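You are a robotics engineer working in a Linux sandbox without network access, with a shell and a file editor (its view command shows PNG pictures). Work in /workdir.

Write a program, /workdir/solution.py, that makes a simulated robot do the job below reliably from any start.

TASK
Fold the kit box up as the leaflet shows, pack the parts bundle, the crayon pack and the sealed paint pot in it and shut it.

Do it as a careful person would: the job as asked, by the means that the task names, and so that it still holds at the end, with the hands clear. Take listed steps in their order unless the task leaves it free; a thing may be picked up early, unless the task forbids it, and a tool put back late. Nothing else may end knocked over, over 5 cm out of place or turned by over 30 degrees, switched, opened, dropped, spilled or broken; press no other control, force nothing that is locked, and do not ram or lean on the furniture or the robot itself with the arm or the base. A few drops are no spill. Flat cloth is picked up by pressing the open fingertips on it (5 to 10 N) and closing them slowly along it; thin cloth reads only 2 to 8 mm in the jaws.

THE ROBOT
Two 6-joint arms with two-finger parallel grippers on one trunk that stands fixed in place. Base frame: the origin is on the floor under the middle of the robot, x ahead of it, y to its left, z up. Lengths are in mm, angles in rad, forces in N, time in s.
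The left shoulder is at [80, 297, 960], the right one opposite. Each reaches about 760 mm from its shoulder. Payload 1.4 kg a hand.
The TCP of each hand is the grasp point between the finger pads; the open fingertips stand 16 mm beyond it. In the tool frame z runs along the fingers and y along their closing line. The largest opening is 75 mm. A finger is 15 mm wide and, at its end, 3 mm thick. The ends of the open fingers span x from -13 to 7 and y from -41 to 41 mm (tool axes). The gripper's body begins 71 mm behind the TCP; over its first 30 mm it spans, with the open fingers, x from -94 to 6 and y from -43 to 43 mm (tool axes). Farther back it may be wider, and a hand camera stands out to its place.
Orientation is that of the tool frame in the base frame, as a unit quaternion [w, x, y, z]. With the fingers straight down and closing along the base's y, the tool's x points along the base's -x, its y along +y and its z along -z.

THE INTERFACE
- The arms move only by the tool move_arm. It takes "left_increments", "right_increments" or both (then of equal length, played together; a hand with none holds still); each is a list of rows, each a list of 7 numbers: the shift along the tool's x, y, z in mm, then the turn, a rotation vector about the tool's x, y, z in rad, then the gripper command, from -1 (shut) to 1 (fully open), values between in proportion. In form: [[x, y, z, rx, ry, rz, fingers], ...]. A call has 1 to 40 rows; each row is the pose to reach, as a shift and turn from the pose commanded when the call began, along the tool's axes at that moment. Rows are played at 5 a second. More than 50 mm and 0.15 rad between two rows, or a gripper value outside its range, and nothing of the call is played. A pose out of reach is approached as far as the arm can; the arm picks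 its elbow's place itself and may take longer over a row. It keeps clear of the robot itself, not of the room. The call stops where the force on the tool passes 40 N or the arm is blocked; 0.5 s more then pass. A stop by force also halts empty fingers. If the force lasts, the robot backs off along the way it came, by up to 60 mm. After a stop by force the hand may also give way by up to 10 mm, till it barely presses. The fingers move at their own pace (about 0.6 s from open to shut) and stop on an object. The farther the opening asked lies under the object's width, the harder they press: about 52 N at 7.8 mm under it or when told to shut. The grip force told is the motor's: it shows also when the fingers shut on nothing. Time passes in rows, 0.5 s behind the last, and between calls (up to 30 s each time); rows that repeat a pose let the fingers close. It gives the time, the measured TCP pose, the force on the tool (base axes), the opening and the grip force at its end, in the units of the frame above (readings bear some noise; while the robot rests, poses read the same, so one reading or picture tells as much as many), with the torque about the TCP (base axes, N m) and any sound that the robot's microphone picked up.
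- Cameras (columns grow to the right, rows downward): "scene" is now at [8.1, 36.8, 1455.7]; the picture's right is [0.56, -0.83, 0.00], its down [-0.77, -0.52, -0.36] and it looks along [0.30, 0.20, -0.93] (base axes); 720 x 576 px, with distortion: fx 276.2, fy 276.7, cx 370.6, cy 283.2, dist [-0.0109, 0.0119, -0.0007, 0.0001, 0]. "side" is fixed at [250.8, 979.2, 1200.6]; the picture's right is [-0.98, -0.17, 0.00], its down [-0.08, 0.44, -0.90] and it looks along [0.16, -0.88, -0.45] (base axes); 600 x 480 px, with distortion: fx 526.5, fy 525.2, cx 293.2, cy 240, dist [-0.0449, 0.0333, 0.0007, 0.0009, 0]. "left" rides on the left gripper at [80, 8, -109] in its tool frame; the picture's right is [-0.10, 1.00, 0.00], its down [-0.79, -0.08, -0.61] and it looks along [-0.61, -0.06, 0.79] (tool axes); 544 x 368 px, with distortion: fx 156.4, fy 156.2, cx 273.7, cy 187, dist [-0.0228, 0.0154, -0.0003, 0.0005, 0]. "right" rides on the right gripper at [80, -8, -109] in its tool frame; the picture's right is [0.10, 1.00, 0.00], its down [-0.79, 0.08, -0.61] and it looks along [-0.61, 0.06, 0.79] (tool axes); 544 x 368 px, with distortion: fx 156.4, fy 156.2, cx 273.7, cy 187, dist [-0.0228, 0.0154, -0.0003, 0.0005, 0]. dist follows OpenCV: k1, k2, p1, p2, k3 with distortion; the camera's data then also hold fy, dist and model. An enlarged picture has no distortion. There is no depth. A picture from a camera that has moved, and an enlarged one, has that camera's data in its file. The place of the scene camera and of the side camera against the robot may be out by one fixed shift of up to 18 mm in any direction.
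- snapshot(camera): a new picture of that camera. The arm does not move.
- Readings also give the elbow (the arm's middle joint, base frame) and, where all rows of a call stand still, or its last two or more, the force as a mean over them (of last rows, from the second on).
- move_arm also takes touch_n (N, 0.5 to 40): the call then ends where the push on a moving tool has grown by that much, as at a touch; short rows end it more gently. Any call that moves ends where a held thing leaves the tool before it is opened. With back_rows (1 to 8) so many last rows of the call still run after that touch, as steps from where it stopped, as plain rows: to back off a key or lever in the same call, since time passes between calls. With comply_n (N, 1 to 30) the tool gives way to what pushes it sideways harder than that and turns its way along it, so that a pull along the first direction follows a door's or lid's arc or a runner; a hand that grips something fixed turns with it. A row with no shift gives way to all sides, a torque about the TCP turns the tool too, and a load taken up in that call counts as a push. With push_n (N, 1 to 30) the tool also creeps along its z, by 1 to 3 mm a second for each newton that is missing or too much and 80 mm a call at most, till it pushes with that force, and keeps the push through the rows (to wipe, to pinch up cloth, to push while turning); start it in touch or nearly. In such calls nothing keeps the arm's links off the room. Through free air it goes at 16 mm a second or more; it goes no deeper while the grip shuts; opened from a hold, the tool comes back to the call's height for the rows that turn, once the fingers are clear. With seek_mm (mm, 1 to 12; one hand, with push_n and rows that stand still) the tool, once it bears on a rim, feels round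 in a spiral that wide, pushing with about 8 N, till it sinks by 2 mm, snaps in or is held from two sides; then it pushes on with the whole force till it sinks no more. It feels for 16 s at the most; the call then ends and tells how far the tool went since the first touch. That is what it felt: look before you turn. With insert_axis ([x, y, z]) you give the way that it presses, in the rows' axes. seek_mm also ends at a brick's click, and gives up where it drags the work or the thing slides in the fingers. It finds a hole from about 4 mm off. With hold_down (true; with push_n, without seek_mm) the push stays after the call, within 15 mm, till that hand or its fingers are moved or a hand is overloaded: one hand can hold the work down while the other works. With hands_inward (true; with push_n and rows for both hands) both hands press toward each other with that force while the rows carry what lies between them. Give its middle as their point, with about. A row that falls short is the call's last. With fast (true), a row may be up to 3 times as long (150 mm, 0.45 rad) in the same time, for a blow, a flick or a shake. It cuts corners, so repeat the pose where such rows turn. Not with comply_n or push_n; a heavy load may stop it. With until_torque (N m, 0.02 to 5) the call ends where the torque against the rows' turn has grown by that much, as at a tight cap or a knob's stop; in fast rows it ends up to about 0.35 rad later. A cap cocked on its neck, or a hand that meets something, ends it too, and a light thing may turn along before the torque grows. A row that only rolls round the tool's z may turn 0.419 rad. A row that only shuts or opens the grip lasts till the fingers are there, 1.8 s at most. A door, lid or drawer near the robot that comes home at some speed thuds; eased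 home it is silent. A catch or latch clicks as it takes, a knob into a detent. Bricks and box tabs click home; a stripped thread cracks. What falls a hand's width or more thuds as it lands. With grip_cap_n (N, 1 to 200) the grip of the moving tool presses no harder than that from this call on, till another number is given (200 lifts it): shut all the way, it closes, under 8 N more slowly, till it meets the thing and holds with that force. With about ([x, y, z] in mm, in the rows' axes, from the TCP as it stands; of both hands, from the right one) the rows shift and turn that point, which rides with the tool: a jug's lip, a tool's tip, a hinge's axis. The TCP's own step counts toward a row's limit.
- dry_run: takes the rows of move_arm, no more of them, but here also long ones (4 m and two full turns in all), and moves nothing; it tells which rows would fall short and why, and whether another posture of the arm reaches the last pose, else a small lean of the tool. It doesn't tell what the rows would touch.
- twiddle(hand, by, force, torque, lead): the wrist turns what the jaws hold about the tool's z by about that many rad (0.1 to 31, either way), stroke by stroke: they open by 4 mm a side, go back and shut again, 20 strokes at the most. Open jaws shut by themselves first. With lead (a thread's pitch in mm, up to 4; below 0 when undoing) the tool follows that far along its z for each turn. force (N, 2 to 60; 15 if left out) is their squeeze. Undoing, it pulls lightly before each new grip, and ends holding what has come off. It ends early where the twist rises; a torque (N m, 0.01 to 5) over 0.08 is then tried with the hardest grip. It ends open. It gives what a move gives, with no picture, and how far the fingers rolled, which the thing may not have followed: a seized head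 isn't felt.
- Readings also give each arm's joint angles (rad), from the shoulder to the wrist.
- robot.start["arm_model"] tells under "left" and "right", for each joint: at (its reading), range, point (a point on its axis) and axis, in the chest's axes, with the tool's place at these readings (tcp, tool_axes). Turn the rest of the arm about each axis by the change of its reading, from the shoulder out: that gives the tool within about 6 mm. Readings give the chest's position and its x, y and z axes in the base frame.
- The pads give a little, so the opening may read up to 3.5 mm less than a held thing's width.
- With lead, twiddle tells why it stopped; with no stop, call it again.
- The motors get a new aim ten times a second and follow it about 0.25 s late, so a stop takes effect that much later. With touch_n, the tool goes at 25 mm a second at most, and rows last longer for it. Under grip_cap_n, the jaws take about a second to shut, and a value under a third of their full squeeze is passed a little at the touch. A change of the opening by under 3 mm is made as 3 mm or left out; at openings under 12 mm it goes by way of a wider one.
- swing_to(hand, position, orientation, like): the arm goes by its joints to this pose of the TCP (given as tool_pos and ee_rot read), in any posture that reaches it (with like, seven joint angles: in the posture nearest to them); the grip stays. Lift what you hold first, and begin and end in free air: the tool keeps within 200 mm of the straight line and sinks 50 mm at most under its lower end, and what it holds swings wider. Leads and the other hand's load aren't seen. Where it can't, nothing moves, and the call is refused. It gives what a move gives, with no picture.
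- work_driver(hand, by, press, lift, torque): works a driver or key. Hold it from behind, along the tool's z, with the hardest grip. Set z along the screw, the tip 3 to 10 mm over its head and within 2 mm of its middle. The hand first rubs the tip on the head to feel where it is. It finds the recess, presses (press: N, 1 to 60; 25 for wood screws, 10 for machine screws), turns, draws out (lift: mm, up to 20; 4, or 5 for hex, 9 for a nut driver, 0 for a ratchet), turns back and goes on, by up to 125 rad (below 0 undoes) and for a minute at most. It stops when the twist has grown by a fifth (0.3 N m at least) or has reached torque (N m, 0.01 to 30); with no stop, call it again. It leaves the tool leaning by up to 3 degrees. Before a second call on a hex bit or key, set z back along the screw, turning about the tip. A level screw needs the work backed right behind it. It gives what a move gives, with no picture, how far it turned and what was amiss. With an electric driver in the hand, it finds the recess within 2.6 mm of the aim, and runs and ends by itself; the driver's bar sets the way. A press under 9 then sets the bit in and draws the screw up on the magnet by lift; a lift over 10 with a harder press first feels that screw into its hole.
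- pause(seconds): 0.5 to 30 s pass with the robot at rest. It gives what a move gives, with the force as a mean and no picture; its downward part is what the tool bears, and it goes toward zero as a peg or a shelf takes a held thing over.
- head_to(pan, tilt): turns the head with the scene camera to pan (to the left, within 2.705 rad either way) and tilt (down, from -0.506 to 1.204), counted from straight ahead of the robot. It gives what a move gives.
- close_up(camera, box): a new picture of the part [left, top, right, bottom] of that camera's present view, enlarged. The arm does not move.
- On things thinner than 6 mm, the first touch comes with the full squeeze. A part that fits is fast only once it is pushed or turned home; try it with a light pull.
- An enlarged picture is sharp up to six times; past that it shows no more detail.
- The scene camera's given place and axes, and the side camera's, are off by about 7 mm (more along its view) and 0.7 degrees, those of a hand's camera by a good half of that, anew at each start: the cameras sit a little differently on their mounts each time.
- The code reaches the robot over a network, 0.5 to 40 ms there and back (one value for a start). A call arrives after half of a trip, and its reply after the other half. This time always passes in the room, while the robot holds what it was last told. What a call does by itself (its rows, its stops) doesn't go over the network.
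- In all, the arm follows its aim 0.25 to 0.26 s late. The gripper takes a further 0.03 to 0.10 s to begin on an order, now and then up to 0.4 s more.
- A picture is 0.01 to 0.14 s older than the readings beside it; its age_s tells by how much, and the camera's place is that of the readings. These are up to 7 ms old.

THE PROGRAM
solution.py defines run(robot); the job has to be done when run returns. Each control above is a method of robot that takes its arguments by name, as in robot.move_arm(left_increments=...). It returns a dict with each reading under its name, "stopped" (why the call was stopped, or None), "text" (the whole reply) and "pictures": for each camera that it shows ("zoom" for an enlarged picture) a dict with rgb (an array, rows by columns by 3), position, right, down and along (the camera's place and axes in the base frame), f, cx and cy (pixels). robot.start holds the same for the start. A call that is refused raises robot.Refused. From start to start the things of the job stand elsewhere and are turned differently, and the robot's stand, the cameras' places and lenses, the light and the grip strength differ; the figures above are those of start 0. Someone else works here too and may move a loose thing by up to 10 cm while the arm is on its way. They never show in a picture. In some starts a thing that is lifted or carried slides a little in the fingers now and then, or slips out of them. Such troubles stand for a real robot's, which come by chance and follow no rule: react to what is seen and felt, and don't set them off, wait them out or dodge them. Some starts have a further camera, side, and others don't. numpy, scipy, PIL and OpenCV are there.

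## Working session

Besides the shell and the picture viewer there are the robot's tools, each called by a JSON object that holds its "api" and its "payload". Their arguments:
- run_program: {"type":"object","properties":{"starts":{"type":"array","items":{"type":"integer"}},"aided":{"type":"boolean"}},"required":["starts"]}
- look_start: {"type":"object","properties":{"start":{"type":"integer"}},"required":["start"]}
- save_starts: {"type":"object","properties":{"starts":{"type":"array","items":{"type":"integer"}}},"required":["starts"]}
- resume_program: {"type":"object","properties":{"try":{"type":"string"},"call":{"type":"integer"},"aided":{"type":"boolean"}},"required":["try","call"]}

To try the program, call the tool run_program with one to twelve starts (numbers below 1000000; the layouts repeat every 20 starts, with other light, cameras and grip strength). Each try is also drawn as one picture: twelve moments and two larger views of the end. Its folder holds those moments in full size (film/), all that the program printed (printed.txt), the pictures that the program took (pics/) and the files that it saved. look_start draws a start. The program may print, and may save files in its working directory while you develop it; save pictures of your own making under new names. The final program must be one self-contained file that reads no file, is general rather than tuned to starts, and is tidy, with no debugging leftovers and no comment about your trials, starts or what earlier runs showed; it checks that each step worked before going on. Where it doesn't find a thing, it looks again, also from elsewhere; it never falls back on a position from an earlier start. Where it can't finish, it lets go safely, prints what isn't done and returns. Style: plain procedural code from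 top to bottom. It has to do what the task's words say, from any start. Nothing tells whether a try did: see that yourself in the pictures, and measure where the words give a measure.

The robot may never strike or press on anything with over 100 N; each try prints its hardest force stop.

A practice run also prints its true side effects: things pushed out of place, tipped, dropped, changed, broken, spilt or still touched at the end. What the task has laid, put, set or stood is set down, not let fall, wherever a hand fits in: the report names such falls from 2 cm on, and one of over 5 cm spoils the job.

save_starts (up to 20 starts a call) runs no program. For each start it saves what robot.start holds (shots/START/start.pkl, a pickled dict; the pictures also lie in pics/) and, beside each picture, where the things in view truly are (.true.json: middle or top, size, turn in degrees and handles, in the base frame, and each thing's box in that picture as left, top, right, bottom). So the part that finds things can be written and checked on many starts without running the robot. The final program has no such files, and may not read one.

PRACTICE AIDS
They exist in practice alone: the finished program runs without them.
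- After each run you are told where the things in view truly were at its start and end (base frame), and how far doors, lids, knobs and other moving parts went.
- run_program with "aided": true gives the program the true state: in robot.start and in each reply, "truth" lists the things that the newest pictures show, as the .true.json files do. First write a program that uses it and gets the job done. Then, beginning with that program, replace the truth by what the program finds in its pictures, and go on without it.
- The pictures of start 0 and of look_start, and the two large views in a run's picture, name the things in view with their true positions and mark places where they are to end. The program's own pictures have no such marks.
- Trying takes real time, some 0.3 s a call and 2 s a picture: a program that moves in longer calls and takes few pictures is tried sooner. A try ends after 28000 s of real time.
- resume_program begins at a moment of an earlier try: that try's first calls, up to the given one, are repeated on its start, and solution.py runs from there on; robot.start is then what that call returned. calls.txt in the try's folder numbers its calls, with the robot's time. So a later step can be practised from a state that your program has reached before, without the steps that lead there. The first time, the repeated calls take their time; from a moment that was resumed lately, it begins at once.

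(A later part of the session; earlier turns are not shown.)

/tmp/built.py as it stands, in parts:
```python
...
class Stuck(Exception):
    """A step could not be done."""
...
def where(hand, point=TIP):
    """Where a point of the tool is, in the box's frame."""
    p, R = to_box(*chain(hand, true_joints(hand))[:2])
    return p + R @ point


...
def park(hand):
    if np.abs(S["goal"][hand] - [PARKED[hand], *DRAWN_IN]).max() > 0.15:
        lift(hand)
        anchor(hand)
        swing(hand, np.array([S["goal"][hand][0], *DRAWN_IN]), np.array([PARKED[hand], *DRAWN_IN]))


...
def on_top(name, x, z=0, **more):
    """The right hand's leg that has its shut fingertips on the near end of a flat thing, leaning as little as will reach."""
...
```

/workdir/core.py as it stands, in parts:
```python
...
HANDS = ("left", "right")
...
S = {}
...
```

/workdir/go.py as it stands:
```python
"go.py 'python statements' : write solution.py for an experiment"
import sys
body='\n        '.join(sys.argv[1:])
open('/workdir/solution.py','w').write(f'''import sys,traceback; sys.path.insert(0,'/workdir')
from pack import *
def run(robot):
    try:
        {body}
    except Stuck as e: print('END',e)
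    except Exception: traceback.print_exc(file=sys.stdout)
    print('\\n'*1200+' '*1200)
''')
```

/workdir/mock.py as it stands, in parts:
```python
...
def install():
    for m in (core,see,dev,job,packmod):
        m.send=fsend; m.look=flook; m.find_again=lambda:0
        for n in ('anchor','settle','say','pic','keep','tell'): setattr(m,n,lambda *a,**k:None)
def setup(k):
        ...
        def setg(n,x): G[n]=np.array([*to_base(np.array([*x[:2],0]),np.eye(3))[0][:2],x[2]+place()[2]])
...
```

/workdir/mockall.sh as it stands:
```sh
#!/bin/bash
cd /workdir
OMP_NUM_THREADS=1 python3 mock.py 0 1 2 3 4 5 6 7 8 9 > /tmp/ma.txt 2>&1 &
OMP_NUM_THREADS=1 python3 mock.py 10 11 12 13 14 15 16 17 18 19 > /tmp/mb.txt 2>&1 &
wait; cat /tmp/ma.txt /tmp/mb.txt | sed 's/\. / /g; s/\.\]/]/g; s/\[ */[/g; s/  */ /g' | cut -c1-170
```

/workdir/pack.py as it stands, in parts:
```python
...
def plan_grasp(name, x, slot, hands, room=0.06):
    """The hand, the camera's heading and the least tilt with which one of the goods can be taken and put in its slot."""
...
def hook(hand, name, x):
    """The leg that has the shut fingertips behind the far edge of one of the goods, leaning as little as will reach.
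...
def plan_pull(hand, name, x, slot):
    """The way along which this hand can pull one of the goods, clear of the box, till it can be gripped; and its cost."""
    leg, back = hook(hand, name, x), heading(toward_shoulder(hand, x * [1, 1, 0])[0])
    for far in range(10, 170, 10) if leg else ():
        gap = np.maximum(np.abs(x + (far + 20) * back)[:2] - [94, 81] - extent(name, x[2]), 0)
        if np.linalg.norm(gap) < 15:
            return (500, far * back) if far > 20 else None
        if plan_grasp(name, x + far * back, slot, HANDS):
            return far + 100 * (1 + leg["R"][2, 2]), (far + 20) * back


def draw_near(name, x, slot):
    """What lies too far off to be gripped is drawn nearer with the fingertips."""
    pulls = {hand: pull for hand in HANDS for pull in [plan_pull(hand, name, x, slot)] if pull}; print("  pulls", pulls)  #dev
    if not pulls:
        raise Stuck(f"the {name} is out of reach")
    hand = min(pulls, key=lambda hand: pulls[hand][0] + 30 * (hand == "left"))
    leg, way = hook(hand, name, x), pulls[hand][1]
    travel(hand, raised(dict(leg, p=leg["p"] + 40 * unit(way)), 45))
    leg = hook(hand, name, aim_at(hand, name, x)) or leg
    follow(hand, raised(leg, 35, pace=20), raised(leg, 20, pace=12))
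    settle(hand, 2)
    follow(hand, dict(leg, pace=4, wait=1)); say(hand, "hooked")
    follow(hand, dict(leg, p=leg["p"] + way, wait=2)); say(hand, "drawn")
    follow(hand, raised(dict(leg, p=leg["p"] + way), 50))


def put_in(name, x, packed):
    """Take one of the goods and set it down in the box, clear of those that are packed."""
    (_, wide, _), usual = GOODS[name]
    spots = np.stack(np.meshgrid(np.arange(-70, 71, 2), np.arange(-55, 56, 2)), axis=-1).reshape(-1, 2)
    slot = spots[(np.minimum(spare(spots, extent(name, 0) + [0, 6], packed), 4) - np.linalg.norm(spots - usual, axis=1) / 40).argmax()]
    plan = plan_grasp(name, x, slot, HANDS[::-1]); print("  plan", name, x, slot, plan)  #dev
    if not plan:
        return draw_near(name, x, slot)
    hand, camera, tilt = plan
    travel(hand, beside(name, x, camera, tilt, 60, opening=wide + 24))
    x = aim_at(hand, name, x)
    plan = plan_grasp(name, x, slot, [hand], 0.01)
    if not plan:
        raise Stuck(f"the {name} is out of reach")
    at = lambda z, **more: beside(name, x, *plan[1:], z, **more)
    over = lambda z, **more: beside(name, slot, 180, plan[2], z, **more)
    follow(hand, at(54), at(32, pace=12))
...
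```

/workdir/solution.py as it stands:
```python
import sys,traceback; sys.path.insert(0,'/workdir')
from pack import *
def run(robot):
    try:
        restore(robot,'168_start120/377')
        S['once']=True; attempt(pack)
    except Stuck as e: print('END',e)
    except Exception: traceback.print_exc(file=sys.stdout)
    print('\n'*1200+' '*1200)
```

```bash
cd /workdir && python3 - <<'E'
s=open('pack.py').read()
s=s.replace('''    if not plan:
        raise Stuck(f"the {name} is out of reach")
    at = lambda''','''    if not plan:
        return draw_near(name, x, slot)
    at = lambda''')
s=s.replace('''    leg, way = hook(hand, name, x), pulls[hand][1]
''','''    leg, way = hook(hand, name, x), pulls[hand][1]
    park(HANDS[hand == "left"])
''')
s=s.replace('''        if plan_grasp(name, x + far * back, slot, HANDS):
''','''        if plan_grasp(name, x + far * back, slot, HANDS, 0.1):
''')
open('pack.py','w').write(s)
E
python3 t30.py | tail -20; ls -la --time-style=full-iso runs/174_start120 | awk '{print $7,$9}' | sort | sed -n '1,4p;$p'; for d in runs/168* runs/17*; do echo $d $(stat -c %y $d/printed.txt | cut -c12-19); done; uptime; nproc; ps aux --sort=-%cpu | head -4 | cut -c1-150
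```

```text
 0 | cry l 500/49/39 r 109/80/59 | pan l - r 111/90/53
 1
 2 | pat l - r - | cry l - r 103/110/29
 3
 4 | pat l 32/30/39 r 20/30/27 | cry l 45/40/42 r 59/50/45 | pan l 75/70/42 r -
 5
 6
 7 | pat l - r 106/110/32
 8
 9 | pat l 45/40/42 r 55/50/42
10
11 | pat l 500/90/48 r 149/140/45 | cry l 500/40/29 r 48/60/23
12 | cry l 42/40/39 r 33/40/29 | pan l 75/70/42 r 111/90/53
13 | pat l 43/30/48T r 35/29/42
14 | cry l 59/59/36 r 73/80/29 | pan l 103/90/48 r 111/90/53
15 | pat l 39/40/36 r 35/30/42 | cry l - r 91/70/53 | pan l - r 139/110/59
16
17 | pat l - r 85/80/42
18 | pat l 103/90/48T r 125/120/42 | cry l 83/70/48T r 18/30/23
19 | pat l - r 45/39/42
 
00:00:00.000000000 calls.txt
00:00:00.000000000 film.png
16:19:27.480880048 ..
16:49:32.604956185 .
runs/168_start118 15:25:12
runs/168_start119 15:18:00
runs/168_start120 15:17:54
runs/168_start121 15:12:07
runs/170_start121 16:02:32
runs/171_start121 16:07:01
runs/172_start121 16:13:11
runs/173_start121 16:18:29
runs/174_start120 16:48:45
 16:50:45 up 19:43,  0 users,  load average: 0.20, 0.16, 0.06
2
USER       PID %CPU %MEM    VSZ   RSS TTY      STAT START   TIME COMMAND
root         1  0.2  0.3  67100 14812 ?        S<Ll Dec26   2:47 /process_api --firecracker-init --addr 0.0.0.0:2024 --max-ws-buffer-size 32768 --bloc
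root     18526  0.1  0.0      0     0 ?        I    16:00   0:05 [kdamond.0]
```

```bash
cd /workdir && for r in $(ls runs | cut -c1-3 | uniq -c | awk '$1>2{print $2}' | tail -7); do echo "run $r prev-end $(stat -c %y runs/$(ls runs | grep -B1 -m1 "^$r" | head -1) | cut -c12-19) dir $(stat -c %y runs/${r}* | cut -c12-19 | sort | tail -1)"; for d in runs/${r}*; do echo -n " $(stat -c %y $d/printed.txt | cut -c12-19)/$(wc -l < $d/calls.txt)"; done; echo; done
```

```text
run 102 prev-end 07:11:43 dir 07:27:29
 07:20:03/30 07:26:37/221 07:27:16/240 07:23:19/124
run 150 prev-end 10:49:12 dir 11:08:49
 11:02:07/232 11:06:49/301 11:00:56/201 11:06:06/299 11:08:22/325 11:00:07/158
run 154 prev-end 11:29:08 dir 11:45:13
 11:43:45/350 11:34:45/147 11:44:51/369 11:43:58/324
run 159 prev-end 12:27:32 dir 13:01:15
 12:48:45/352 12:59:17/565 13:00:26/594 12:48:57/359
run 164 prev-end 13:32:36 dir 13:58:04
 13:49:46/365 13:49:43/365 13:57:33/541 13:55:08/477
run 168 prev-end 14:46:33 dir 15:26:01
 15:25:12/672 15:18:00/504 15:17:54/510 15:12:07/438
```

```bash
cd /workdir && python3 - <<'E'
s=open('pack.py').read()
s=s.replace('''        if plan_grasp(name, x + far * back, slot, HANDS, 0.1):
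''','''        if far > 140 or plan_grasp(name, x + far * back, slot, HANDS, 0.1):
''')
s=s.replace('for far in range(10, 170, 10) if leg else ():','for far in range(10, 160, 10) if leg else ():')
open('pack.py','w').write(s)
E
python3 t30.py | tail -20 | sed -n 3p; grep -n "on_top\|roll_over\|tilt - 39\|def where\|J\.\|job\.\|pack\." mock.py | head -20; ./mockall.sh >/dev/null; grep -c " ok " /tmp/m[ab].txt; grep -E "STUCK|Error|!|FAIL" /tmp/m[ab].txt | cut -c1-200 | head
```

```text
 2 | pat l - r 191/170/53 | cry l - r 103/110/29
5:CR=job.crease; PUT=packmod.put_in; import os; V=os.environ.get("V")
22:    install(); job.crease=lambda *a:(CR(*a),True)[1]; S.clear(); x,y,a=TP[k][:3]
47:        log=[]; job.print=lambda *a:log.append(a)
48:        oc=job.carry
50:        job.carry=c
51:        job.print=lambda *a:(log.append(a),a[0]=="  place" and V and print(*a))
60:                d=where('right')-on_top(n,x)['p']; setg(n,x+d*[1,1,0]); print('     drag',n[:5],int(np.hypot(*d[:2])),end='')
64:        job.carry=oc
/tmp/ma.txt:1
/tmp/mb.txt:2
/tmp/ma.txt:NameError: name 'on_top' is not defined. Did you mean: 'round_top'?
/tmp/mb.txt:NameError: name 'on_top' is not defined. Did you mean: 'round_top'?
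```

```bash
cd /workdir && sed -n 5,75p mock.py | cut -c1-220
```

```text
CR=job.crease; PUT=packmod.put_in; import os; V=os.environ.get("V")
def fake_reply():
    r=dict(S.get('reply') or {},text='',stopped=None,clock=S.get('rows',0)/5)
    for h in HANDS:
        r[h+'_joint angles']=np.insert(S['goal'][h]-S['offset'][h],2,0); r[h+'_width']=max(S['opening'][h],2.3 if h=='left' else 8.4); r[h+'_wrist_force']=np.zeros(3)
    S['reply']=r
def fsend(aims,**o):
    S['rows']=S.get('rows',0)+max(len(bridged(h,r)) for h,r in aims.items())+2.5
    for h,rows in aims.items():
        if rows: S['aim'][h],S['opening'][h]=rows[-1]
    fake_reply()
def flook(hand,*free,guesses=()): return S['angle'].get(free[0],0) if free else None
def install():
    for m in (core,see,dev,job,packmod):
        m.send=fsend; m.look=flook; m.find_again=lambda:0
        for n in ('anchor','settle','say','pic','keep','tell'): setattr(m,n,lambda *a,**k:None)
def setup(k):
    install(); job.crease=lambda *a:(CR(*a),True)[1]; S.clear(); x,y,a=TP[k][:3]
    if abs(a)<3.2: a=np.degrees(a)
    q={h:np.array([PARKED[h],*DRAWN_IN]) for h in HANDS}; z=lambda:{h:np.zeros(6) for h in HANDS}
    S.update(robot=type('R',(),dict(Refused=KeyError,n=0))(),aim=dict(q),goal=dict(q),load=z(),lead=z(),offset=z(),eye={},angle={},clicks=1,firmness=1,holds=False,once=True,
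             opening={h:75. for h in HANDS},box=(rot(Z*np.radians(a)),np.array([x,y,740.]))); fake_reply()
    raw=pickle.load(open(f'shots/{k}/start.pkl','rb'))['pictures']['scene']; S['head error']=(np.eye(3),np.zeros(3))
    R,t,_,n=find_box(in_scene_frame(raw),{}); RB,tB=S['box']; R=RB@rot(Z*rotvec(R)[2]); t=tB+RB@(t*[1,1,0]); R=RB@R.T
    S['head error']=(R,tB-R@t); return raw
def things(k):
    d={}
    for c in ('scene','side','left','right'):
        try: d.update({t['name']:t for t in json.load(open(f'shots/{k}/pics/000_{c}.true.json'))['things']})
        except FileNotFoundError: pass
    return d
def fake_maps(k,raw):
    "the start pictures have the arms in them: count the hidden cells as table"
    old=see.colours
    def col(*a,**kw):
        m=old(*a,**kw); hidden=~np.any(list(m.values()),0); m['table']=m['table']|cv2.morphologyEx(np.uint8(hidden),cv2.MORPH_OPEN,np.ones((5,5))).astype(bool)
        m['white'][:int(cells(np.array([330,0]))[0]),int(cells(np.array([0,330]))[1]):]=False
        b=np.zeros(hidden.shape,np.uint8); cv2.fillPoly(b,[cells(GEO[k]['board'])[:,::-1].round().astype(np.int32)],1); m['board']=m['board']|(b>0); return m
    see.colours=col; map_table(raw); see.colours=old
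if __name__=='__main__':
    for k in map(int,sys.argv[1:]):
        fake_maps(k,setup(k)); print('==',k,place().round())
        log=[]; job.print=lambda *a:log.append(a)
        oc=job.carry
        def c(h,t): print('  ',*log[-1][1:],'for',[f.name for f in __import__('traceback').extract_stack() if f.name.startswith(('fold','raise','crease','shut','pack'))][-1]); oc(h,t)
        job.carry=c
        job.print=lambda *a:(log.append(a),a[0]=="  place" and V and print(*a))
        th=things(k); G={n:np.array([*th[n.replace('paint','sealed paint')]['centre'][:2],th[n.replace('paint','sealed paint')]['yaw']],float) for n in GOODS}
        def inbox(n): return np.array([*to_box(np.array([*G[n][:2],740]),np.eye(3))[0][:2],G[n][2]-place()[2]])
        def setg(n,x): G[n]=np.array([*to_base(np.array([*x[:2],0]),np.eye(3))[0][:2],x[2]+place()[2]])
        packmod.find_goods=lambda:([park(h) for h in HANDS],{n:inbox(n) for n in G})[1]; packmod.aim_at=lambda h,n,x:x; packmod.print=lambda *a:log.append(a)
        def fput(n,x,packed):
            packmod.width=lambda h:GOODS[n][0][1]-2; i=len(log); PUT(n,x,packed); plan=log[i][-1]
            if plan: setg(n,[*log[i][-2],0]); print('    ',n[:5],plan[0][0],plan[2],end='')
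            else:
                d=where('right')-on_top(n,x)['p']; setg(n,x+d*[1,1,0]); print('     drag',n[:5],int(np.hypot(*d[:2])),end='')
        packmod.put_in=fput
        try: fold_tray(); fold_back(); fold_lid(); pack(); shut(); print('   ok %.0f s'%S['reply']['clock'])
        except Stuck as e: print('   STUCK',e,log[-2:])
        job.carry=oc
```

```bash
cd /workdir && python3 - <<'E'
s=open('mock.py').read()
s=s.replace("d=where('right')-on_top(n,x)['p']; setg(n,x+d*[1,1,0]); print('     drag',n[:5],int(np.hypot(*d[:2])),end='')","P=log[i+1][-1]; h=min(P,key=lambda h:P[h][0]+30*(h=='left')); d=P[h][1]; setg(n,x+d*[1,1,0]); print('     drag',h[0],n[:5],int(np.hypot(*d[:2])),end='')")
s=s.replace("clicks=1,firmness=1","clicks=0,failures=0,firmness=1")
s=s.replace("def setup(k):\n    install();","RK=job.rock\ndef setup(k):\n    job.rock=lambda *a:(RK(*a),S.update(clicks=1)); install();")
open('mock.py','w').write(s)
E
./mockall.sh >/dev/null; grep -c " ok " /tmp/m[ab].txt; grep -E "STUCK|Error|!|FAIL" /tmp/m[ab].txt | cut -c1-260 | head
```

```text
/tmp/ma.txt:10
/tmp/mb.txt:10
```

```bash
cd /workdir && for f in core see job pack; do cp $f.py ${f}_v8.py; done; python3 build.py /tmp/built.py; python3 go.py "import pack as P; P.run(robot)"
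```

```text
undefined set() unused set() lines 1648 longest 140
```

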